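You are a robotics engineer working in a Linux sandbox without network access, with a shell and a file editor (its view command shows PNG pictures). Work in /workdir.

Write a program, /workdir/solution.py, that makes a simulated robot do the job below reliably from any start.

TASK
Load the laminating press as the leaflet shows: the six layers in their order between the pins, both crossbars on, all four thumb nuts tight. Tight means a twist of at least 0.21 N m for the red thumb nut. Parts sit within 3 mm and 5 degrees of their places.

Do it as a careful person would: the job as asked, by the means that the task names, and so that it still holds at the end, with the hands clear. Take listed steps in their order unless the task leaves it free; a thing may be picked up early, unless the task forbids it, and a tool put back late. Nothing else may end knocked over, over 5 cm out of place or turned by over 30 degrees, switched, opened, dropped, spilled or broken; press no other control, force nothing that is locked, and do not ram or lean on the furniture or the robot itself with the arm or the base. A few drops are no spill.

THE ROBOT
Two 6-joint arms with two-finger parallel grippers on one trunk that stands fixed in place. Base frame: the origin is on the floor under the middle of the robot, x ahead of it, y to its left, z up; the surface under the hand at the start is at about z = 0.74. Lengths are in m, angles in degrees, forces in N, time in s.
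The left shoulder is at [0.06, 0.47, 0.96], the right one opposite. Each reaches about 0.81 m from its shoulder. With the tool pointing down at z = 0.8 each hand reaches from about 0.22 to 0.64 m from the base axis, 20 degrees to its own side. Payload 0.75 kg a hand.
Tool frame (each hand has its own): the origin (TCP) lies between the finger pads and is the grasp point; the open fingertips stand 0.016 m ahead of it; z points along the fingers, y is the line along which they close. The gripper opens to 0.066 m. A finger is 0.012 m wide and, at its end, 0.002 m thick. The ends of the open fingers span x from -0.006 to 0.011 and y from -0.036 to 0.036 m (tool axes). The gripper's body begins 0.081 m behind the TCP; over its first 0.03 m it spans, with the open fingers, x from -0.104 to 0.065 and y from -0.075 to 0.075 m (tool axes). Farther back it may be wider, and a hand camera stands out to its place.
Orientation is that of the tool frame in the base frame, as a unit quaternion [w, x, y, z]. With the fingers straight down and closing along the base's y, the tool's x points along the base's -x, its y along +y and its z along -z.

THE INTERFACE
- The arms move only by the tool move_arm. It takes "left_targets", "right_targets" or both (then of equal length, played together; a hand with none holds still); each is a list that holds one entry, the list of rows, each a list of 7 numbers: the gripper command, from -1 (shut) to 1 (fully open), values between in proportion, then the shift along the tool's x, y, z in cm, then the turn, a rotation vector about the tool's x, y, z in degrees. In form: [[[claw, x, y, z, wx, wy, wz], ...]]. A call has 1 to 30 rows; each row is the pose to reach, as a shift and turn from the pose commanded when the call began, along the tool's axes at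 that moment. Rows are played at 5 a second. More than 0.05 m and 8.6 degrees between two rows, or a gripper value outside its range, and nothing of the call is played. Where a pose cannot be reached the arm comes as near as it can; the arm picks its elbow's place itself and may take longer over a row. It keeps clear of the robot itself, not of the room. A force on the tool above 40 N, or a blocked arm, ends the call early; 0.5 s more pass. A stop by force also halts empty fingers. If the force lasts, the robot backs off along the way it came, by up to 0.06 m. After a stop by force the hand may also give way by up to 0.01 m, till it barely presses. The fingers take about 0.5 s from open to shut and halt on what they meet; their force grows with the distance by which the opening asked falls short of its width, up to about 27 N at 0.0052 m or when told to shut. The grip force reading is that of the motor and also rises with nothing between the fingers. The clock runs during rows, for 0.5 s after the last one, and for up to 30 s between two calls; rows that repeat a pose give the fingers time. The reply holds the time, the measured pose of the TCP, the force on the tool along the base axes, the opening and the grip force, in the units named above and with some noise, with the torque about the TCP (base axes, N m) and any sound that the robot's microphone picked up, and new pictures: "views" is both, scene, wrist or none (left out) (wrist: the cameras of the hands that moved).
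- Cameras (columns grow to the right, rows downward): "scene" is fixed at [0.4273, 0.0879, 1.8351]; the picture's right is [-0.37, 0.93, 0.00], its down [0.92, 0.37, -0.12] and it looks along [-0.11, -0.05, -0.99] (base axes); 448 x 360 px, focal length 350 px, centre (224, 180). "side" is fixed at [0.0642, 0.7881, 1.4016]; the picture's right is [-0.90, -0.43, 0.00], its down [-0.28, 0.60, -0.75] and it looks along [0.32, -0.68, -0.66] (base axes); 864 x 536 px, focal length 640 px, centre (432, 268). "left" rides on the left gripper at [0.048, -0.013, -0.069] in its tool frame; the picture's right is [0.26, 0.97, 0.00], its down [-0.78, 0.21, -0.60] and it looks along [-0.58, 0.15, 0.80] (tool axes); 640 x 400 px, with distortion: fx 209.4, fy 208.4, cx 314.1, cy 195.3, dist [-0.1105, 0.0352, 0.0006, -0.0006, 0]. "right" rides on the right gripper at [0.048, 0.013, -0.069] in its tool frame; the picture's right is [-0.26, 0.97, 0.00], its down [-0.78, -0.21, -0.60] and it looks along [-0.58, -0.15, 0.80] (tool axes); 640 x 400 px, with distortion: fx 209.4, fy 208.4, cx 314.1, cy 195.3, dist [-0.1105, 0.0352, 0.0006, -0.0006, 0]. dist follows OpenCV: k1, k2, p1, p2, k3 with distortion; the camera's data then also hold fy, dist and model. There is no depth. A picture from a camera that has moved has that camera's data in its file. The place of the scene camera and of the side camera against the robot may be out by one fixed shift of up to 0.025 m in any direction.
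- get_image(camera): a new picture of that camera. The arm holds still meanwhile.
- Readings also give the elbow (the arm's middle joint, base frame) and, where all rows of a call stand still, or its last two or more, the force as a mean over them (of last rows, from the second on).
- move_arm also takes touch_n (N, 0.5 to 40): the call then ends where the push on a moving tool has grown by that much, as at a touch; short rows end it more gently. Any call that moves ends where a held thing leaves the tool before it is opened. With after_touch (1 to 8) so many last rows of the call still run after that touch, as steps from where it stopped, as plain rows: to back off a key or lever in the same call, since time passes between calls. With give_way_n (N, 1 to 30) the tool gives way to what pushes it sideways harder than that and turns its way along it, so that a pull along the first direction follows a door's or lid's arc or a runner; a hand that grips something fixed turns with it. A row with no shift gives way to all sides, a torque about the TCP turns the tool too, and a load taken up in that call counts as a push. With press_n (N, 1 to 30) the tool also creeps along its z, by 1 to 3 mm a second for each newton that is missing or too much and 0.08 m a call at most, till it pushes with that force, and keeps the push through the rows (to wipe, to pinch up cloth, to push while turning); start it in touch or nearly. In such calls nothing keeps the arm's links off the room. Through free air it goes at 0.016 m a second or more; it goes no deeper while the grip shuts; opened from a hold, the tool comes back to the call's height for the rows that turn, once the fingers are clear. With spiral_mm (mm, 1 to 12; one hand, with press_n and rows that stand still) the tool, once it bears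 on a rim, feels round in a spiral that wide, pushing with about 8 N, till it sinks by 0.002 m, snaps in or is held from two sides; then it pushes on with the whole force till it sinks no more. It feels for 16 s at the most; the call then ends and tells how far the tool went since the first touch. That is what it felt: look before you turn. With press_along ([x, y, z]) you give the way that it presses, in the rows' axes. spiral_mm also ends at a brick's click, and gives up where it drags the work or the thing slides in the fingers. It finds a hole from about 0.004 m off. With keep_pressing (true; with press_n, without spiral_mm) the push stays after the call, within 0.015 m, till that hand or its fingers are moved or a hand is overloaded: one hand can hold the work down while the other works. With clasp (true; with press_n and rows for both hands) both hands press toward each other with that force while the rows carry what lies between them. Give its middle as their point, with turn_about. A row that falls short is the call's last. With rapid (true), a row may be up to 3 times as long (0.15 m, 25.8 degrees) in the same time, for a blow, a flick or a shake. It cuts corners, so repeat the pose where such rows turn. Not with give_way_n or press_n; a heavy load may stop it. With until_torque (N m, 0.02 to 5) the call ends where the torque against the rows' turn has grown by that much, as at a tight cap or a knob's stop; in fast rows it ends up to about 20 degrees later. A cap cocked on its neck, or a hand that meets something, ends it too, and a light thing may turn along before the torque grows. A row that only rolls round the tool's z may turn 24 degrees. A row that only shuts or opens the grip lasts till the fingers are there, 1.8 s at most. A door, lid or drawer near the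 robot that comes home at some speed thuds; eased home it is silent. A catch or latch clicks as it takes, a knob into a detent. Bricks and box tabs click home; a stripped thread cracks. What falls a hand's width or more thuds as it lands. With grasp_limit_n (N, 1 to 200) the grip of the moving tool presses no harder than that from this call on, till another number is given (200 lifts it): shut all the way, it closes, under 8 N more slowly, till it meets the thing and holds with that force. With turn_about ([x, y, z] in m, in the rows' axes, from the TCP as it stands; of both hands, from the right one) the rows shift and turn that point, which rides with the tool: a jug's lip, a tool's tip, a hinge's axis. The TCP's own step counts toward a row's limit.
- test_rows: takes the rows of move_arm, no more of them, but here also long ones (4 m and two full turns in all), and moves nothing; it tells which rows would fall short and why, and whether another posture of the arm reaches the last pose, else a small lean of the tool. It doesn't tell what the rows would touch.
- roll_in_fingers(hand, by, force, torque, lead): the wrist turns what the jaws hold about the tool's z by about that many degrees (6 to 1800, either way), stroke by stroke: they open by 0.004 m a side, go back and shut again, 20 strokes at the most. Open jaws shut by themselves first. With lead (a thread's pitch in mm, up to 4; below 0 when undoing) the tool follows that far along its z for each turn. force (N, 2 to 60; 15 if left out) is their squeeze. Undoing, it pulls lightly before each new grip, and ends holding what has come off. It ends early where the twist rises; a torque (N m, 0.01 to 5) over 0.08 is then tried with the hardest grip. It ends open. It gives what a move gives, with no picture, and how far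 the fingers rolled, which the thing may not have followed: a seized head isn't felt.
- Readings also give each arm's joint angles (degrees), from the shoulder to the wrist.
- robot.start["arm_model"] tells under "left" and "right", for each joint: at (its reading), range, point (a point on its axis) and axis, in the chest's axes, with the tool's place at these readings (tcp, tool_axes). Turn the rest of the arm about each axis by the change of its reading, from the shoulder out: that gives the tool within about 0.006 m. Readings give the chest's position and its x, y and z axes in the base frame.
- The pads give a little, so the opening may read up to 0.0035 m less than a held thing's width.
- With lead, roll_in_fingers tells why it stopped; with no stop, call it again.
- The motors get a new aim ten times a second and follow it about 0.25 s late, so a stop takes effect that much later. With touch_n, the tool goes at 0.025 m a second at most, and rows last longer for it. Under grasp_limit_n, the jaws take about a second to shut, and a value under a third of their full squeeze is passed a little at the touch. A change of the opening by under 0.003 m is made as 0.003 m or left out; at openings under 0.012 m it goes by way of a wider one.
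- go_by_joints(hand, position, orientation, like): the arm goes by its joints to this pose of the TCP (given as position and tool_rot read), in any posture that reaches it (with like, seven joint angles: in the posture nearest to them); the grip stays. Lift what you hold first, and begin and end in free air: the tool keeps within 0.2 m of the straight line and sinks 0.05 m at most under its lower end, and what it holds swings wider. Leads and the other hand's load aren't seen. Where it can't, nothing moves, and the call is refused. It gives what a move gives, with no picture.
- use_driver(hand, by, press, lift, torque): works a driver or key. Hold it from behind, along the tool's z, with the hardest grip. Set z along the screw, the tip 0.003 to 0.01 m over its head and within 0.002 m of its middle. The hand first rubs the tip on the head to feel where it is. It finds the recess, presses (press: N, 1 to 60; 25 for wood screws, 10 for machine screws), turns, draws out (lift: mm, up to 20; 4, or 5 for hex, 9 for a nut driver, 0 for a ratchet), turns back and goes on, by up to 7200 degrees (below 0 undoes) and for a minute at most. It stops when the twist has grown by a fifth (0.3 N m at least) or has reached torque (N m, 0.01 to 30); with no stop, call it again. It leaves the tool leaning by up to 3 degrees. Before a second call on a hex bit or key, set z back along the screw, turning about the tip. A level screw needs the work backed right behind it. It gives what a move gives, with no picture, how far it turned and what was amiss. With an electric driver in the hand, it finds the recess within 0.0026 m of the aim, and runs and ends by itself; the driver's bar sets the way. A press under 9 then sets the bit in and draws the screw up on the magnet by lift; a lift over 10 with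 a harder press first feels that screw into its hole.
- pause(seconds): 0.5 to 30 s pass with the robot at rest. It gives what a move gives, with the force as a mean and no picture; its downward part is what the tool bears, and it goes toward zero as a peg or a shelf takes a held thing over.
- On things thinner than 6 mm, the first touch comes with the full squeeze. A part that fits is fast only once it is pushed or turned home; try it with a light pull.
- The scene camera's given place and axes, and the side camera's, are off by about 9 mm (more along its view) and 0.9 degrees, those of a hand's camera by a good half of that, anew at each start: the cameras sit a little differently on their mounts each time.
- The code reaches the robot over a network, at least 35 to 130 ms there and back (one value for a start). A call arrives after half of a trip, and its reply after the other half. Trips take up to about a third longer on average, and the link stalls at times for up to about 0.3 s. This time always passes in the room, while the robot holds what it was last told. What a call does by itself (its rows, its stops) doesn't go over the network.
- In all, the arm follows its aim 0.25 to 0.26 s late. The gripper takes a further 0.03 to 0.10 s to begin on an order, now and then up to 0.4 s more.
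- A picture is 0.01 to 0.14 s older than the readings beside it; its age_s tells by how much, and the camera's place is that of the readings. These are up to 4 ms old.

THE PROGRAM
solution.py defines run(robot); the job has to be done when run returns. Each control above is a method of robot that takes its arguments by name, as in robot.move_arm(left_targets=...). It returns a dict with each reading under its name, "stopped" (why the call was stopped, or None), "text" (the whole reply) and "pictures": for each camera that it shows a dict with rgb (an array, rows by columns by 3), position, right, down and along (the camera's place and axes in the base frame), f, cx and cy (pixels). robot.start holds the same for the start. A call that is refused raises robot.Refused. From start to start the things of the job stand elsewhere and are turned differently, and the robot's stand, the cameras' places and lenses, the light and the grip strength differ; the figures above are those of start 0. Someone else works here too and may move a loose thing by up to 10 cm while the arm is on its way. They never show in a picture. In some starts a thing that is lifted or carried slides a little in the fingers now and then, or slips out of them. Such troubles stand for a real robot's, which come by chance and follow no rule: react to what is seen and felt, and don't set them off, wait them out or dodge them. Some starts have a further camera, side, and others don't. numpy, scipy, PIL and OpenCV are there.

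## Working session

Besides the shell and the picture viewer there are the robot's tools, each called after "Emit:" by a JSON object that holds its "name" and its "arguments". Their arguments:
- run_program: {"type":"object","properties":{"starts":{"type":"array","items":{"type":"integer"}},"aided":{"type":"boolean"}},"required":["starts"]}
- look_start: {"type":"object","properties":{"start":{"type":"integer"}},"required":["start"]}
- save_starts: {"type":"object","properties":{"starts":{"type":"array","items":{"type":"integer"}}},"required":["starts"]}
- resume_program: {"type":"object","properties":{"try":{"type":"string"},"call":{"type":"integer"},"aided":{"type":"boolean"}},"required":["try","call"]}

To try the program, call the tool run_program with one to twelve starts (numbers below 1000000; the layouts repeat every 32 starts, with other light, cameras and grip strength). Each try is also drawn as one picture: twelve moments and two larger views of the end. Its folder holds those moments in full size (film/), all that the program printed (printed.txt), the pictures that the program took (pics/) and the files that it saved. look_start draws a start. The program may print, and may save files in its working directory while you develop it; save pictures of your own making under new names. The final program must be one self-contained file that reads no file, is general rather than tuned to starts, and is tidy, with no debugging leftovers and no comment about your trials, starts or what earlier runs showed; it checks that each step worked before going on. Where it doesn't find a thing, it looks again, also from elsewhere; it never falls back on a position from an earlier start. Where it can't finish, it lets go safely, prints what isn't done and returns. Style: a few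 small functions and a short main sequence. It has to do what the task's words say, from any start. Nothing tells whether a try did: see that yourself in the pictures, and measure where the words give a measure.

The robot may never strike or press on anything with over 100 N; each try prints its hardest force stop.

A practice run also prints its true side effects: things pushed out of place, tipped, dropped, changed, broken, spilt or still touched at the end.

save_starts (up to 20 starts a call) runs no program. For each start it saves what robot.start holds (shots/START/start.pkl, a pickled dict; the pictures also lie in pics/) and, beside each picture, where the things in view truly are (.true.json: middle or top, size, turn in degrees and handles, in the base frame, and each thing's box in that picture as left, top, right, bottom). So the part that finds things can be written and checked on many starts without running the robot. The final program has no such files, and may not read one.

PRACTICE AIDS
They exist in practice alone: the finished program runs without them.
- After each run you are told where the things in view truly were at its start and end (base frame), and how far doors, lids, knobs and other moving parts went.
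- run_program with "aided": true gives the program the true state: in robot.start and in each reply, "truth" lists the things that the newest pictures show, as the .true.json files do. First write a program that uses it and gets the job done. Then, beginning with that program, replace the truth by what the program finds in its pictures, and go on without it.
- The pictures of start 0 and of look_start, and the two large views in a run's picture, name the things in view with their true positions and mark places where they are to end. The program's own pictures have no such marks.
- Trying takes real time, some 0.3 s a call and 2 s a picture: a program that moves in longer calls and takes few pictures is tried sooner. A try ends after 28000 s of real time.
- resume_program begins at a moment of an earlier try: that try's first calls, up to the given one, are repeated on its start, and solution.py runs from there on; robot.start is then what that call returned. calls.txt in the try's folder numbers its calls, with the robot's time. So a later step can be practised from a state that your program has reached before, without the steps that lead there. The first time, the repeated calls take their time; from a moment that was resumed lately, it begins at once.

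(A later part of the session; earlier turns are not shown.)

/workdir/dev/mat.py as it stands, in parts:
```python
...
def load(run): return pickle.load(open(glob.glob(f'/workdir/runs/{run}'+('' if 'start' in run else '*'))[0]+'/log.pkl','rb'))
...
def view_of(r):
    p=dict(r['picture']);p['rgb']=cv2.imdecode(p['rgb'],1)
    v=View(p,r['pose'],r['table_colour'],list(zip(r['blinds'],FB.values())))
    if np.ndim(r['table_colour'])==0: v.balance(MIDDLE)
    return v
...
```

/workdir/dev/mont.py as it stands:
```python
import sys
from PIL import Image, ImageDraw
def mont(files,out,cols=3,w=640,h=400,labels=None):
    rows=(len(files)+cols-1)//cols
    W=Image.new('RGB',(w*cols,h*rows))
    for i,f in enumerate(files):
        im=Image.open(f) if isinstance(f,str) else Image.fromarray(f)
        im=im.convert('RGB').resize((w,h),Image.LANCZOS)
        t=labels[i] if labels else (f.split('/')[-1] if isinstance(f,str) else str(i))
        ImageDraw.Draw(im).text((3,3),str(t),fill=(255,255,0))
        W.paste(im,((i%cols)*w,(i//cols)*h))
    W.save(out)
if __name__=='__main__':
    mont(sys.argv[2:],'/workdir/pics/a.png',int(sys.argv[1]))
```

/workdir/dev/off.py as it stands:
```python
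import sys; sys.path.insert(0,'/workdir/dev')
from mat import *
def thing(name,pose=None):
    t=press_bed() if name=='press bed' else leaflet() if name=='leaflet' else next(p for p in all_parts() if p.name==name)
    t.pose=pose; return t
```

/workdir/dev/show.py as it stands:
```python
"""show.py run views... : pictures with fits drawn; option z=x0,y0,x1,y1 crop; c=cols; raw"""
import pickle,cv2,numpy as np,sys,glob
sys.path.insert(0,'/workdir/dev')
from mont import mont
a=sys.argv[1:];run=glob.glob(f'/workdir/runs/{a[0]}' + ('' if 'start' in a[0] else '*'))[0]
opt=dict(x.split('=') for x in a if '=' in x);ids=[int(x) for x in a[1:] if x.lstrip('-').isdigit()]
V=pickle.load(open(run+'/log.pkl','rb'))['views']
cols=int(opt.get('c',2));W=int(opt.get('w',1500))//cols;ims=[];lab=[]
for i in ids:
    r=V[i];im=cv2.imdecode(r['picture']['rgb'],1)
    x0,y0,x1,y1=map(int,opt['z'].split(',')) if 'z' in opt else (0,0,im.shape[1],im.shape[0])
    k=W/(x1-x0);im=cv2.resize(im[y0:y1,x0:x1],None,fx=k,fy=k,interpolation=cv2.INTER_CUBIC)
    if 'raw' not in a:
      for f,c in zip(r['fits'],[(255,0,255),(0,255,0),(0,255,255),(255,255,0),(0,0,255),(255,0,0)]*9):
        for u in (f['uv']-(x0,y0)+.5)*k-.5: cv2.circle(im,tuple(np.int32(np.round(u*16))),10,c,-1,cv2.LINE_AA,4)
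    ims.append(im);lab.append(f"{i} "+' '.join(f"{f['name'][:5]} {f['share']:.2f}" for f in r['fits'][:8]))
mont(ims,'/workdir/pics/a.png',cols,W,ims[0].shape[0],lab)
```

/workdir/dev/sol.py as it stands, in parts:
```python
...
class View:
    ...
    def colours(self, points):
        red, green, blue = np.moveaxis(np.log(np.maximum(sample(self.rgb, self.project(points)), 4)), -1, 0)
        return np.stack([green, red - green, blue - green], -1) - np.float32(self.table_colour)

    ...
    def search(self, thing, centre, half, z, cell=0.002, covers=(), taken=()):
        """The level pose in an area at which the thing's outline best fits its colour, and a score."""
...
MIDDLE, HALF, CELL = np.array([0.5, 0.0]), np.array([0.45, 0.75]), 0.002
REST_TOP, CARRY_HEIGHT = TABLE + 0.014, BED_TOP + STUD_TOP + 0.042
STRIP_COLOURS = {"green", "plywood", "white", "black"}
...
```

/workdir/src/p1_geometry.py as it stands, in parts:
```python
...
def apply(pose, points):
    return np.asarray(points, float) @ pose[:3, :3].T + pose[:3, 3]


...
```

View /workdir/pics/a.png

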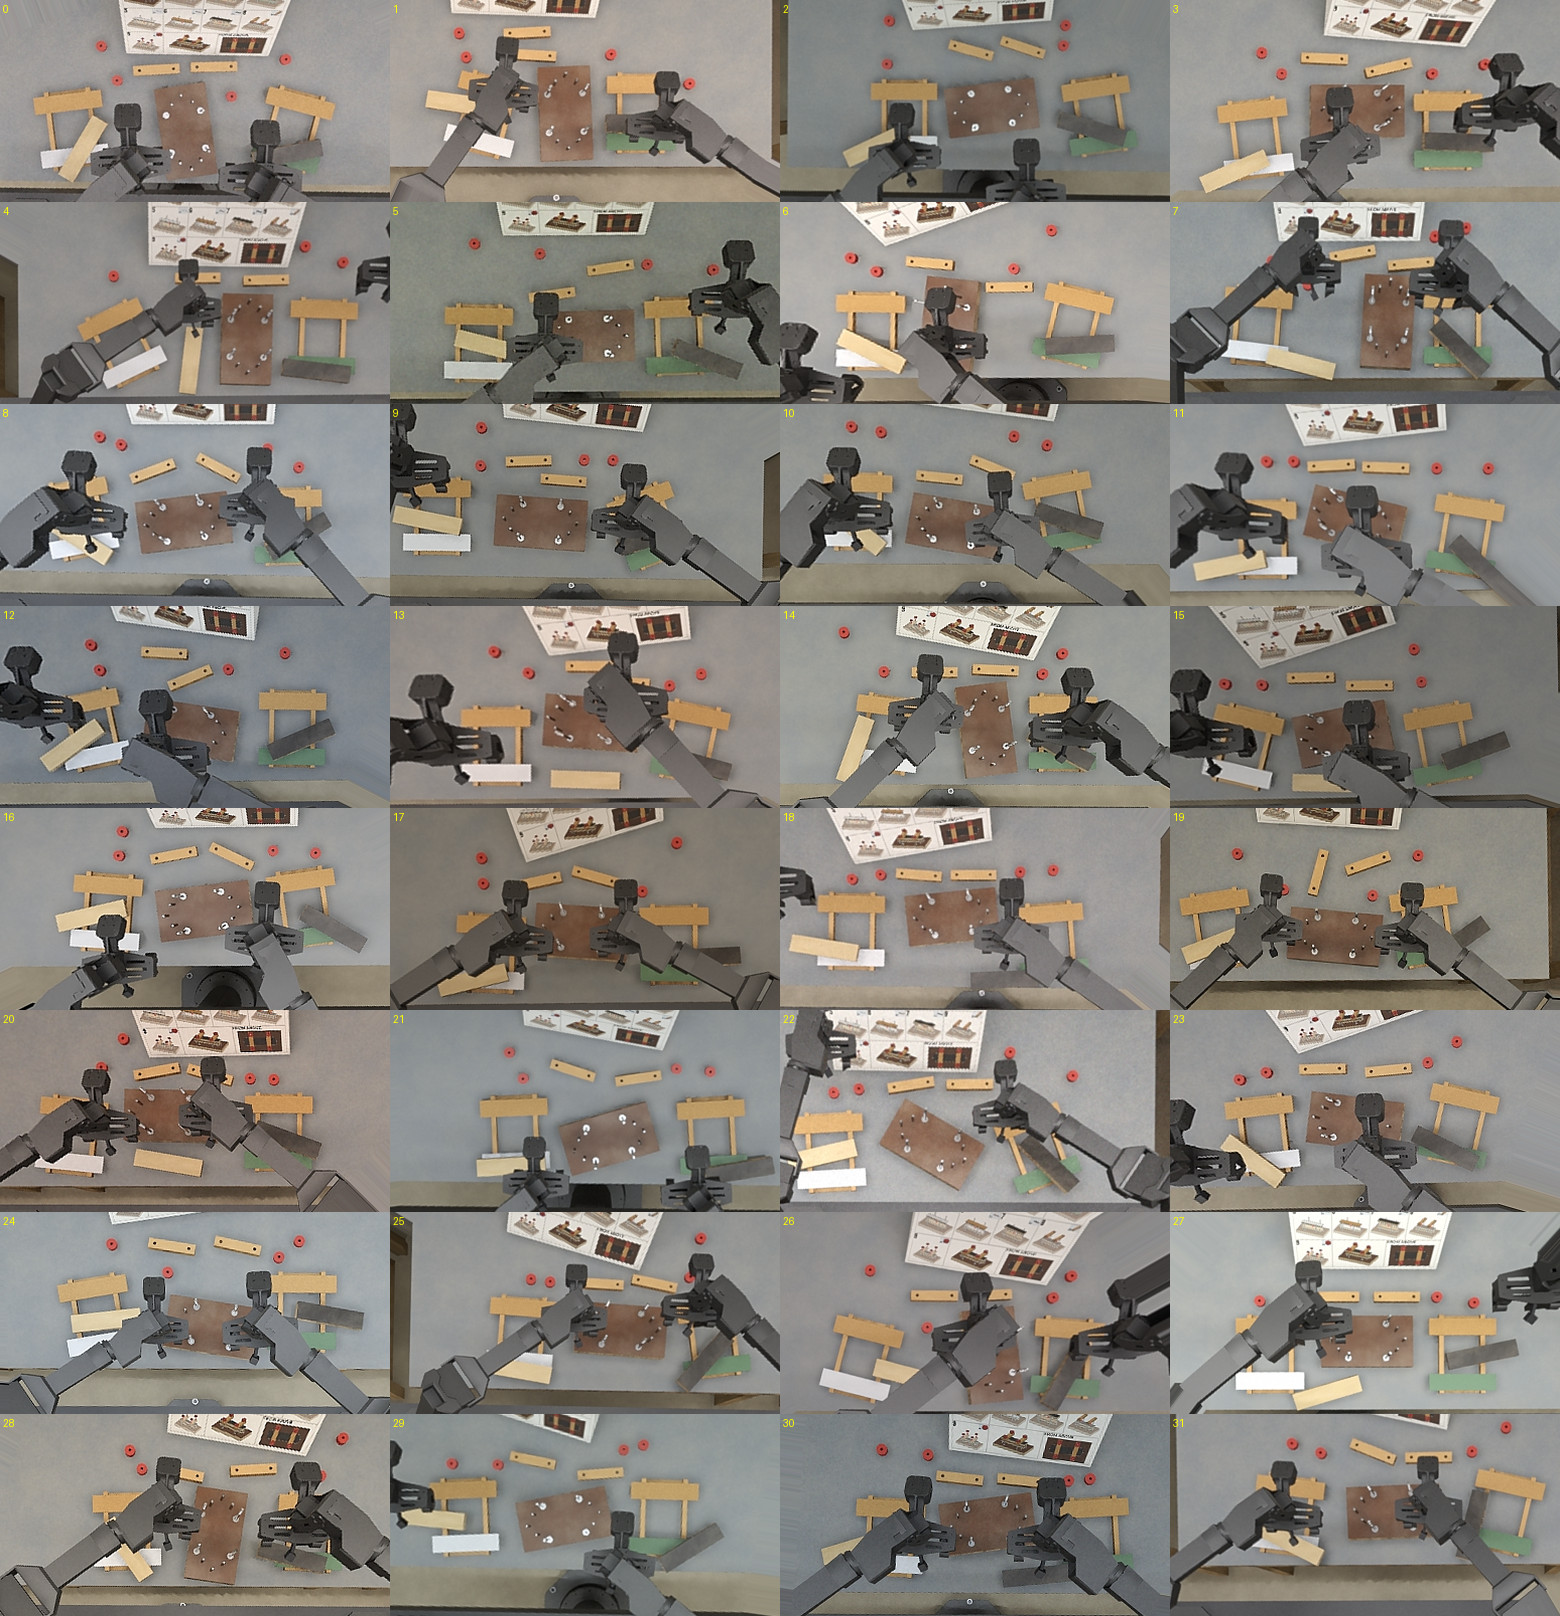

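```bash
cd /workdir && awk '{n=$1+0} n>=279 && n<=336' runs/022_start13/trace.txt | grep -v "scene\|measure" | cut -c1-170; echo; awk '{n=$1+0} n>=375 && n<=450' runs/022_start13/trace.txt | grep -v "scene\|measure\|bed " | cut -c1-130 | head -50
```

```text
280 v70:   bed [-0.30 0.91 -0.61 -0.10 0.0323 0.11] 0.8924
280 v70: SEATED black caul [-0.53 -0.40 -0.54 0.0795 0.0565 -0.23] 0.7851 0.7894 [([0.335, -0.015, 0.808], -125.0, 0)]
283 v71: PLAN crossbar right 0.5837 0.4782 0.2545 <-0.0030 0.0000 0.0060 y-0.0 t0.0> None
286 v72:   near [0.26 -0.16 -0.0688 -0.0054 -0.0171 0.16] 0 [([0.477, -0.05, 0.749], -95.0, 0)]
286 v72: TROUBLE the crossbar is not where it was
298 v74: PLAN crossbar right 0.5935 0.4777 0.5912 <0.0013 0.0000 0.0062 y180.0 t6.0> None
301 v75:   near [-0.48 -0.23 0.43 0.27 -0.31 -0.14] 0.8848 [([0.477, -0.05, 0.749], -95.0, 0)]
304 v75:   at [-0.28 -0.20 1.31 0.25 -0.0563 -0.12]
308 v76:   watch [-0.23 -0.35 0.23 -0.21 0.16 -0.0729] 0.8716 0.0269
310 v77:   watch [-0.0983 0.0005 -0.0466 -0.033 -0.0523 0.0537] 0.8422 0.0269
310 v77:   bed [0.63 -0.34 -0.35 -0.0179 0.21 -0.10] 0.9041
312 v78:   watch [0.0075 -0.0312 0.0044 0.44 0.0004 0.0026] 0.8725 0.0269
312 v78:   bed [-0.17 -0.22 -0.24 -0.0542 -0.0342 -0.13] 0.9388
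314 v78:   entered [0.22 0.0546 0.33 0.0318 -0.0266 0.20]
315 v78:   wiggled [0.68 -0.79 3.35 0.33 -0.16 -0.0589]
316 v79:   watch [-0.0004 -0.0219 -0.0162 0.12 0.0021 0.0728] 0.8908 0.0269
316 v79:   depth 11.23
317 v79:   low [-0.73 0.82 -2.77 0.0506 0.0508 0.16]
323 v80:   bed [-0.11 1.12 -0.60 -0.16 0.0327 0.27] 0.9115
323 v80: SEATED crossbar [-0.0237 -0.44 -0.16 0.0398 0.0259 0.24] 0.8242 0.8596 [([0.304, -0.06, 0.825], 146.0, 0)]
326 v81: PLAN crossbar right 0.6889 0.588 5.741 <-0.0198 0.0016 0.0011 y5.8 t36.8> None
329 v82:   near [-0.87 -0.23 0.20 0.10 0.0127 -0.0837] 0.9452 [([0.576, -0.016, 0.749], -91.0, 0)]
331 v82:   at [-0.25 0.73 0.44 -0.0369 -0.0635 -0.16]
335 v83:   watch [0.16 0.0777 2.24 -9.23 0.40 0.41] 0.8453 0.0272
335 v83: TROUBLE the crossbar sits badly in the fingers

375 v91:   watch [0.15 -0.11 0.48 0.32 0.29 0.13] 0.8726 0.0269
375 v91:   depth 0.04998
377 v92:   watch [0.12 -0.0035 0.0434 0.0697 0.18 0.0167] 0.8844 0.0269
388 v92:   entered [-0.16 -5.40 -11.71 2.23 -0.0017 -0.13]
389 v92:   wiggled [0.20 -6.56 -14.68 2.74 -0.0106 -0.19]
390 v93:   watch [0.0147 -0.0126 -0.0353 -0.0013 0.10 -0.0026] 0.8786 0.0269
390 v93:   depth -6.62
392 v94:   watch [0.0087 0.0205 -0.0448 -0.51 -0.10 0.0043] 0.8444 0.0269
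403 v94:   entered [0.21 -6.21 -7.84 2.21 -0.0235 0.16]
404 v94:   wiggled [0.29 -7.83 -22.89 3.77 0.0062 -0.0447]
405 v95:   watch [0.0326 -0.0305 0.026 0.11 0.20 -0.0021] 0.8795 0.0269
405 v95:   depth -14.92
407 v96:   watch [-0.0448 0.0068 0.18 0.32 0.0442 -0.0341] 0.881 0.0269
418 v96:   entered [1.32 -4.64 -8.32 2.08 0.0977 -0.0531]
419 v96:   wiggled [1.43 -4.38 -7.60 2.03 0.19 0.33]
420 v97:   watch [0.05 -0.0549 0.48 0.41 0.38 -0.018] 0.8855 0.0269
420 v97:   depth -0.6421
422 v98:   watch [0.012 0.0221 -0.0071 -0.52 -0.06 0.0049] 0.8866 0.0269
433 v98:   entered [0.26 -3.64 -7.52 1.46 -0.0933 -0.12]
434 v98:   wiggled [0.48 -3.53 -7.44 1.46 0.0049 -0.32]
435 v99:   watch [0.0123 -0.0566 0.37 0.43 0.17 0.12] 0.8732 0.0269
435 v99:   depth 0.07222
437 v100:   watch [-0.0072 0.0293 -0.0348 -0.19 -0.0813 -0.0006] 0.8812 0.0269
445 v100:   entered [-0.54 -1.63 -7.76 1.03 -0.0765 -0.17]
446 v100:   wiggled [-0.0774 -3.81 -12.60 1.97 0.0792 -0.16]
447 v101:   watch [0.0162 -0.0181 0.0042 0.16 -0.0114 -0.0124] 0.8896 0.0269
447 v101:   depth -4.612
447 v101: TROUBLE the crossbar does not go in
```

```bash
cd /workdir && awk '{n=$1+0} n>=900 && n<=960' runs/022_start13/trace.txt | grep -v "scene\|measure" | cut -c1-170; echo; awk '{n=$1+0} n>=322 && n<=340' runs/022_start6/trace.txt | cut -c1-170;  awk '{n=$1+0} n>=200 && n<=276' runs/022_start12/trace.txt | grep scene | cut -c1-170
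```

```text
903 v181:   stroke 20 0.64 0.0295
905 v182:   bed [0.0609 -0.63 -0.42 -0.10 -0.12 0.16] 0.8841
905 v182:   nut [-0.26 -0.89 1.11 0.0087 -0.0375 -0.] 0.7446 0.08088 [([0.342, -0.075, 0.844], 137.0, 0)]
905 v182: SCREWED 20 0.64 0.08199
910 v183:   bed [-0.31 0.76 -0.74 -0.0975 -0.0668 -0.11] 0.9443
913 v184:   bed [0.13 -0.0887 -0.57 0.0501 0.0059 -0.0871] 0.8646
913 v184:   nut [-0.0722 -0.25 -0.19 0.0012 0.0092 -0.] 0.9423 0.08159 [([0.254, -0.027, 0.844], -94.0, 0)]
920 v184:   stroke 30 0.56 0.0286
922 v185:   bed [-0.0156 -0.39 -0.32 -0.17 -0.0327 0.27] 0.8861
922 v185:   nut [0.59 0.20 0.39 0.0047 -0.0087 0.] 0.7139 0.0813 [([0.254, -0.027, 0.844], -94.0, 0)]
922 v185: SCREWED 30 0.56 0.08169
931 v186:   bed [-0.0916 0.51 -0.33 -0.18 0.0517 -0.20] 0.9056
934 v187:   bed [-0.24 -0.19 -0.25 -0.0963 -0.19 0.0733] 0.8827
934 v187:   nut [0.44 -0.35 -0.16 -0.0104 -0.0056 0.] 0.877 0.08125 [([0.395, 0.022, 0.844], 49.0, 0)]
943 v187: TROUBLE the left wrist was stopped
953 v189:   bed [0.39 0.81 -0.13 -0.17 0.0486 -0.0734] 0.9435
956 v190:   bed [-0.74 -0.40 0.0337 -0.10 0.015 0.19] 0.9218
956 v190:   nut [0.29 -0.55 -0.49 -0.0071 -0.008 0.] 0.8518 0.08109 [([0.395, 0.03, 0.844], 50.0, 0)]

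323 v82:   watch [-0.046 0.0143 -0.0691 -0.18 -0.0227 -0.0128] 0.7613 0.027
323 v82:   bed [1.30 1.97 -0.0003 -0.0377 -0.0441 0.0814] 0.7732
328 v82:   entered [-5.66 2.53 -6.32 -0.41 -0.71 -0.0595]
329 v82:   wiggled [-6.56 2.88 -5.31 -0.70 -1.05 -0.0886]
330 v83:   watch [-0.39 0.0596 0.0774 -1.00 -0.65 -0.33] 0.7974 0.027
330 v83:   depth -0.486
332 v84:   watch [0.0107 0.0124 0.0127 0.0046 0.0796 -0.0207] 0.7975 0.027
332 v84:   bed [5.68 7.05 0.13 -0.0475 -0.0572 0.29] 0.3643
332 v84:   bed [0. -0. 0. 0. 0. -0.] 0
332 v84: TROUBLE the press bed is not where it was
335 v85:   watch [-0.0025 -0.0236 -0.0073 -0.15 -0.0011 0.0538] 0.7653 0.027
204 v53: scene bed <0.3837 0.0316 0.7692 y83.0 t0.0> 0.3273 0.8969
204 v53: scene black caul <0.4980 -0.4670 0.7720 y177.0 t0.0> 0.02446
204 v53: scene thumb nut <0.5820 -0.1010 0.7580 y0.0 t0.0> 0.7268
204 v53: scene thumb nut <0.6330 -0.2690 0.7580 y0.0 t0.0> 0.7253
224 v56: scene bed <0.3667 0.0255 0.7697 y77.9 t0.0> 0.3821 0.9079
224 v56: scene black caul <0.4980 -0.4670 0.7720 y177.0 t0.0> 0.01022
```

```bash
cd /workdir && awk '{n=$1+0} n>=336 && n<=375' runs/022_start13/trace.txt | grep  "PLAN\|enter\|wigg" | cut -c1-130; awk '{n=$1+0} n>=300 && n<=322' runs/022_start6/trace.txt | grep  "PLAN\|enter\|wigg\|bed" | cut -c1-130; python3 dev/show.py 022_start13 72 92 c=2 && cp pics/a.png pics/b.png && python3 dev/show.py 022_start6 82 84 c=2 && python3 -c "
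import cv2,numpy as np
cv2.imwrite('pics/a.png',np.vstack([cv2.imread('pics/b.png'),cv2.imread('pics/a.png')]))"
```

```text
349 v86: PLAN crossbar right 0.5481 0.5875 2.093 <0.0030 0.0022 0.0058 y-180.0 t8.0> None
373 v90:   entered [-0.72 -4.91 -7.62 1.55 -0.0898 0.0089]
374 v90:   wiggled [-0.50 -5.43 -7.40 1.99 -0.10 -0.26]
301 v77:   bed [0.28 0.36 -0.11 0.0365 0.011 -0.12] 0.8771
307 v78: PLAN crossbar left 0.637 0.5925 2.647 <0.0054 -0.0000 0.0054 y-0.0 t30.0> None
321 v81:   bed [0.60 0.67 -0.0543 -0.0548 -0.0458 0.0414] 0.8865
```

View /workdir/pics/a.png

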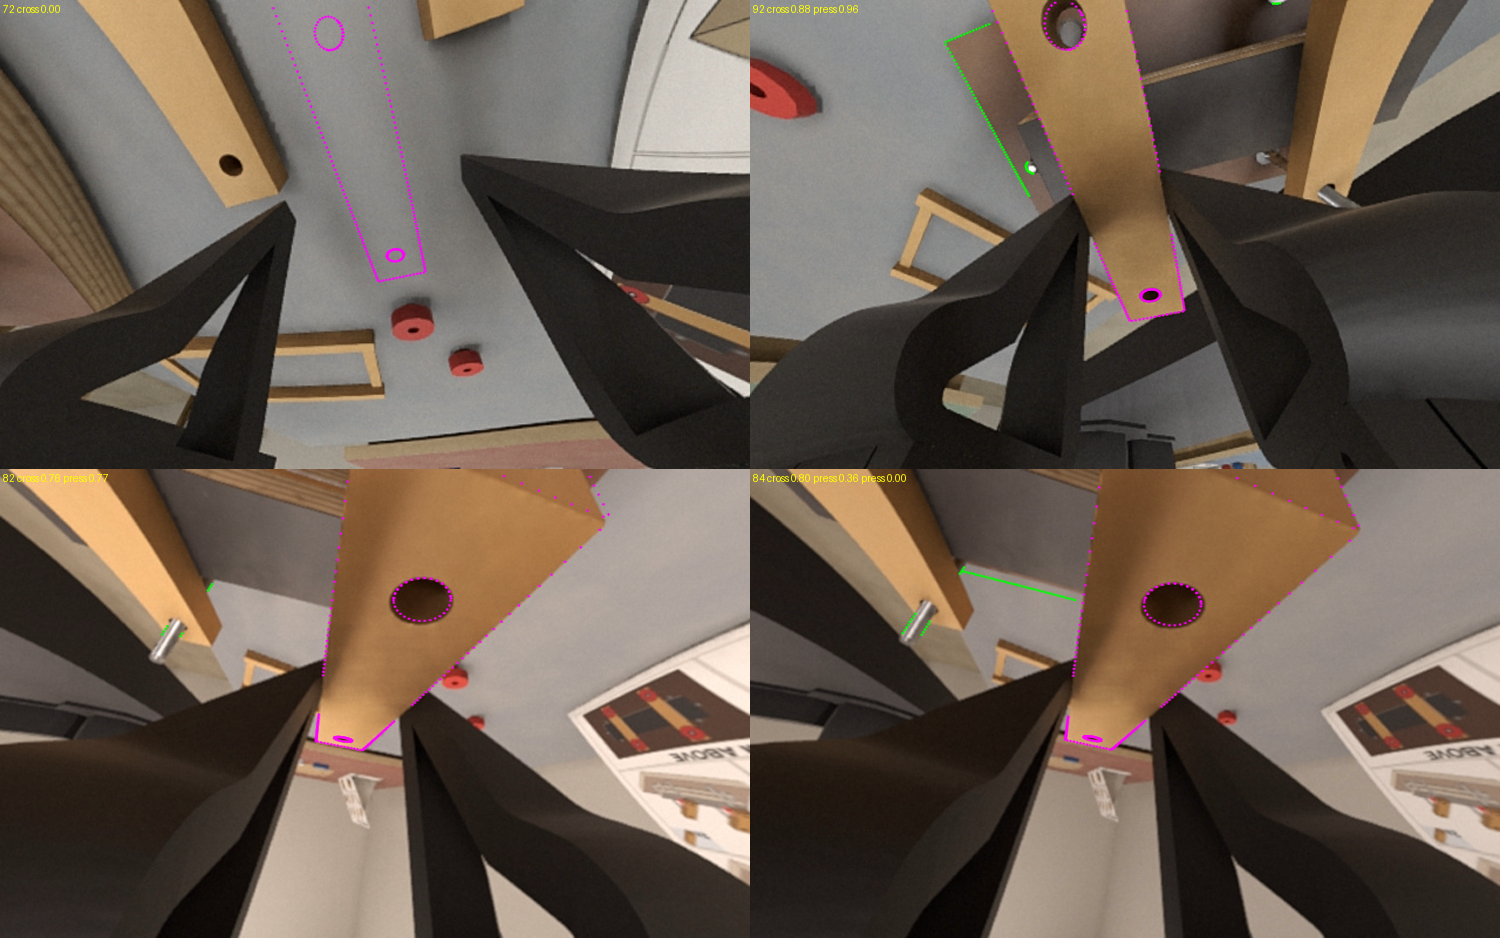

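```bash
cd /workdir && python3 - <<'E'
import sys; sys.path.insert(0,'dev')
from off import *
L=load('022_start13')['log']
for i in list(range(358,378)):
    n,kw,r=L[i]
    if n=='move_arm': print(i,np.round(kw['right_targets'][0][-1],2),r['right_joint angles'],r['right_position'],r['right_wrist_force'])
print([(j['range']) for j in [pickle.load(open('shots/0/start.pkl','rb'))['arm_model']['right']]])
E
awk '{n=$1+0} n>=447 && n<=520' runs/022_start13/trace.txt | grep  "PLAN\|enter\|wigg\|SEAT" | cut -c1-130;
```

```text
358 [ -1.   -24.22  40.87  -5.83 -10.19 -12.35 -86.51] [58.1, 51.7, 0.0, 38.2, 1.7, 86.8, -89.6] [0.3633, 0.0288, 0.9002] [-7.6, -14.0, -2.0]
360 [-1.    0.12  0.11  1.28 -4.64  0.57  0.36] [58.1, 60.9, 0.0, 22.9, 1.6, 97.4, -89.5] [0.3636, 0.0298, 0.8863] [-9.5, -16.9, -2.0]
362 [-1.    0.16  1.47  3.08 -6.66 -0.16  0.12] [58.1, 66.3, 0.0, 13.4, 1.6, 104.6, -89.2] [0.3608, 0.0245, 0.8808] [1.2, 0.4, 14.5]
363 [-1.    0.02 -0.22  0.12  0.52 -0.   -0.36] [58.1, 64.5, 0.0, 17.0, 1.6, 102.6, -89.2] [0.3608, 0.0245, 0.8807] [5.0, 7.2, 20.1]
364 [-1.    0.01  0.23  0.12 -0.76  0.01 -0.04] [58.2, 65.0, 0.0, 15.9, 1.5, 103.3, -89.3] [0.3606, 0.0243, 0.8808] [1.7, 3.5, 16.1]
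365 [-1.   -0.1   0.05  0.12 -0.24 -0.12  0.1 ] [58.2, 66.8, 0.0, 12.4, 1.5, 105.3, -89.3] [0.3605, 0.024, 0.8808] [0.7, 1.6, 15.6]
366 [-1.   -0.01 -0.22  0.08  0.56 -0.05 -0.01] [58.2, 67.2, 0.0, 11.6, 1.5, 105.7, -89.3] [0.3605, 0.0239, 0.8805] [-1.1, -0.9, 17.4]
367 [-1.   -0.09 -0.12 -2.71  2.79 -0.05 -0.09] [58.2, 67.2, 0.0, 11.5, 1.6, 105.9, -89.3] [0.3601, 0.0237, 0.8805] [0.9, 1.0, 4.5]
368 [-1.    0.06 -0.05 -0.11  0.23  0.15  0.04] [58.2, 67.2, 0.0, 11.5, 1.6, 105.9, -89.3] [0.36, 0.0236, 0.8806] [0.3, 0.4, 4.0]
369 [-1.   -0.01 -0.05 -0.1   0.22 -0.   -0.01] [58.2, 67.1, 0.0, 11.8, 1.6, 105.8, -89.3] [0.3601, 0.0235, 0.8805] [0.0, 0.8, 4.4]
370 [-1.    0.01 -0.05 -0.05  0.17  0.    0.01] [58.2, 66.7, 0.0, 12.6, 1.6, 105.4, -89.3] [0.3602, 0.0235, 0.8804] [0.1, 1.4, 7.2]
371 [-1.    0.09  0.18  2.73 -2.57  0.01  0.08] [58.2, 64.5, 0.0, 17.0, 1.5, 102.9, -89.3] [0.3604, 0.0236, 0.8804] [-4.3, -9.2, 15.3]
372 [-1.   -0.21 -1.43 -4.56  8.42 -0.2  -0.34] [58.2, 64.5, 0.0, 16.9, 1.6, 99.3, -89.3] [0.3664, 0.0349, 0.8803] [6.8, 8.9, 1.7]
373 [-1.  0. -0.  0. -0.  0. -0.] [58.2, 63.0, 0.0, 20.0, 1.6, 97.3, -89.6] [0.3669, 0.0352, 0.8801] [-3.1, -6.2, -4.8]
375 [-1.    0.24  1.29  2.43 -5.29 -0.24  0.66] [58.0, 65.9, 0.0, 14.4, 2.0, 102.4, -89.3] [0.3642, 0.029, 0.8789] [0.0, 0.3, 1.4]
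377 [-1.   -0.19 -0.89 -3.69  5.76 -0.03 -0.34] [57.9, 66.0, 0.0, 13.2, 2.0, 102.0, -89.3] [0.3668, 0.0327, 0.8849] [0.2, 2.4, -3.5]
[[[-175.0, 175.0], [-104.0, 70.0], [0.0, 0.0], [2.0, 178.0], [-175.0, 175.0], [-105.0, 126.0], [-175.0, 175.0]]]
462 v104: PLAN crossbar right 0.2724 0.5876 2.031 <0.0030 -0.0022 0.0058 y180.0 t8.0> None
482 v108:   entered [-0.59 -1.55 1.31 0.21 -0.0778 0.12]
483 v108:   wiggled [-0.27 -0.25 -2.88 -0.18 -0.17 -0.15]
491 v110: SEATED crossbar [0.20 -1.14 -0.95 0.0877 0.029 -0.24] 0.9528 0.7265 [([0.366, 0.03, 0.825], 145.0, 0)]
493 v111: PLAN thumb nut right 0.5107 0.4779 0.01208 <0.0026 0.0015 0.0060 y-150.0 t0.0> None
510 v115:   entered [0.73 0.92 -7.91 -0.28 0.25 0.0671]
511 v115:   wiggled [0.71 2.97 -7.96 -1.09 0.22 -0.17]
516 v117:   entered [-0.91 -0.47 -0.76 -0.0779 0.0543 0.15]
517 v117:   wiggled [-1.06 -0.20 1.12 -0.0385 0.12 0.44]
```

```bash
cd /workdir && cat > dev/t.py <<'E'
import sys; sys.path.insert(0,'/workdir/dev')
from off import *
for s in [1,2,4,5,6,7,8,9,10,11,12,13]:
    D=load(f'022_start{s}');last=None
    for i,r in enumerate(D['views']):
        if r['pose'][2,3]<1.5: continue
        T=[t for t in D['log'][r['call']-1][2]['truth'] if 'caul' in t['name']]
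        if not T: continue
        c=np.array(T[0]['centre'])
        if c[2]>.8 or last is not None and norm(c-last)<.02: continue
        last=c;v=view_of(r);p=thing('black caul');out=[]
        for close in (False,True):
            v.is_close=close
            pose,score=v.search(p,MIDDLE,(0.3,0.6),REST_TOP+.018,.003,STRIP_COLOURS-{'black'})
            out+=[round(float(score),2),np.round(pose[:2,3]-c[:2],3)]
        col=np.median(v.colours(apply(pose,p.face)),0)
        print(s,i,c,*out,np.round(col,2),np.round(v.table_colour,2))
E
python3 dev/t.py
```

```text
1 0 [ 0.413 -0.161  0.763] 0.69 [-0.011 -0.006] 0.74 [-0.011 -0.006] [-0.46  0.06 -0.04] [ 5.06  0.04 -0.04]
2 0 [ 0.37  -0.327  0.764] 0.56 [ 0.02  -0.017] 0.61 [ 0.02  -0.017] [-0.4   0.05 -0.03] [ 4.88 -0.03 -0.01]
2 51 [ 0.37  -0.524  0.749] 0.64 [ 0.017 -0.018] 0.72 [ 0.017 -0.018] [-0.46  0.05 -0.03] [ 4.9  -0.03 -0.01]
4 0 [ 0.258 -0.345  0.765] 0.66 [ 0.003 -0.011] 0.73 [ 0.003 -0.011] [-0.45  0.05 -0.05] [ 4.95  0.02 -0.01]
4 28 [ 0.326 -0.534  0.749] 0.43 [ 0.004 -0.011] 0.65 [ 0.004 -0.011] [-0.55  0.06 -0.05] [ 4.93  0.02 -0.01]
5 0 [ 0.287 -0.36   0.765] 0.67 [ 0.016 -0.002] 0.72 [ 0.016 -0.002] [-0.4   0.04 -0.04] [ 4.88 -0.02 -0.08]
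6 0 [ 0.338 -0.343  0.765] 0.73 [0.01  0.026] 0.76 [0.01  0.026] [-0.37  0.05 -0.03] [ 5.15  0.02 -0.02]
7 0 [ 0.318 -0.285  0.765] 0.54 [0.012 0.001] 0.73 [0.012 0.001] [-0.54  0.06 -0.05] [ 5.04 -0.03  0.  ]
7 67 [ 0.367 -0.442  0.749] 0.24 [0.002 0.008] 0.6 [0.002 0.011] [-0.59  0.07 -0.05] [ 5.06 -0.03 -0.  ]
8 0 [ 0.356 -0.338  0.764] 0.65 [0.019 0.03 ] 0.76 [0.019 0.03 ] [-0.44  0.04 -0.02] [ 5.09 -0.04  0.02]
9 0 [ 0.361 -0.204  0.764] 0.58 [0.011 0.01 ] 0.7 [0.011 0.007] [-0.51  0.06 -0.05] [ 4.93 -0.01 -0.03]
9 41 [ 0.396 -0.368  0.749] 0.61 [0.006 0.012] 0.73 [0.006 0.012] [-0.52  0.06 -0.04] [ 4.93 -0.01 -0.02]
10 0 [ 0.415 -0.261  0.764] 0.5 [ 0.008 -0.017] 0.63 [ 0.008 -0.017] [-0.53  0.06 -0.05] [ 4.96 -0.01 -0.02]
11 0 [ 0.309 -0.355  0.765] 0.61 [-0.018  0.017] 0.66 [-0.018  0.017] [-0.43  0.05 -0.04] [ 5.01 -0.02 -0.  ]
11 44 [ 0.467 -0.496  0.749] 0.23 [-0.029  0.023] 0.73 [-0.029  0.023] [-0.61  0.06 -0.05] [ 5.01 -0.02 -0.  ]
12 0 [ 0.36  -0.344  0.764] 0.46 [0.012 0.027] 0.72 [0.012 0.027] [-0.53  0.04 -0.03] [ 4.9  -0.05  0.04]
12 50 [ 0.489 -0.498  0.749] 0.01 [0.009 0.031] 0.65 [0.009 0.031] [-0.65  0.06 -0.04] [ 4.91 -0.05  0.04]
13 0 [ 0.288 -0.326  0.765] 0.64 [ 0.012 -0.009] 0.72 [ 0.012 -0.009] [-0.48  0.05 -0.05] [ 4.98  0.05 -0.04]
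13 46 [ 0.329 -0.478  0.749] 0.71 [ 0.01  -0.004] 0.81 [ 0.01  -0.004] [-0.46  0.05 -0.04] [ 4.98  0.05 -0.04]
```

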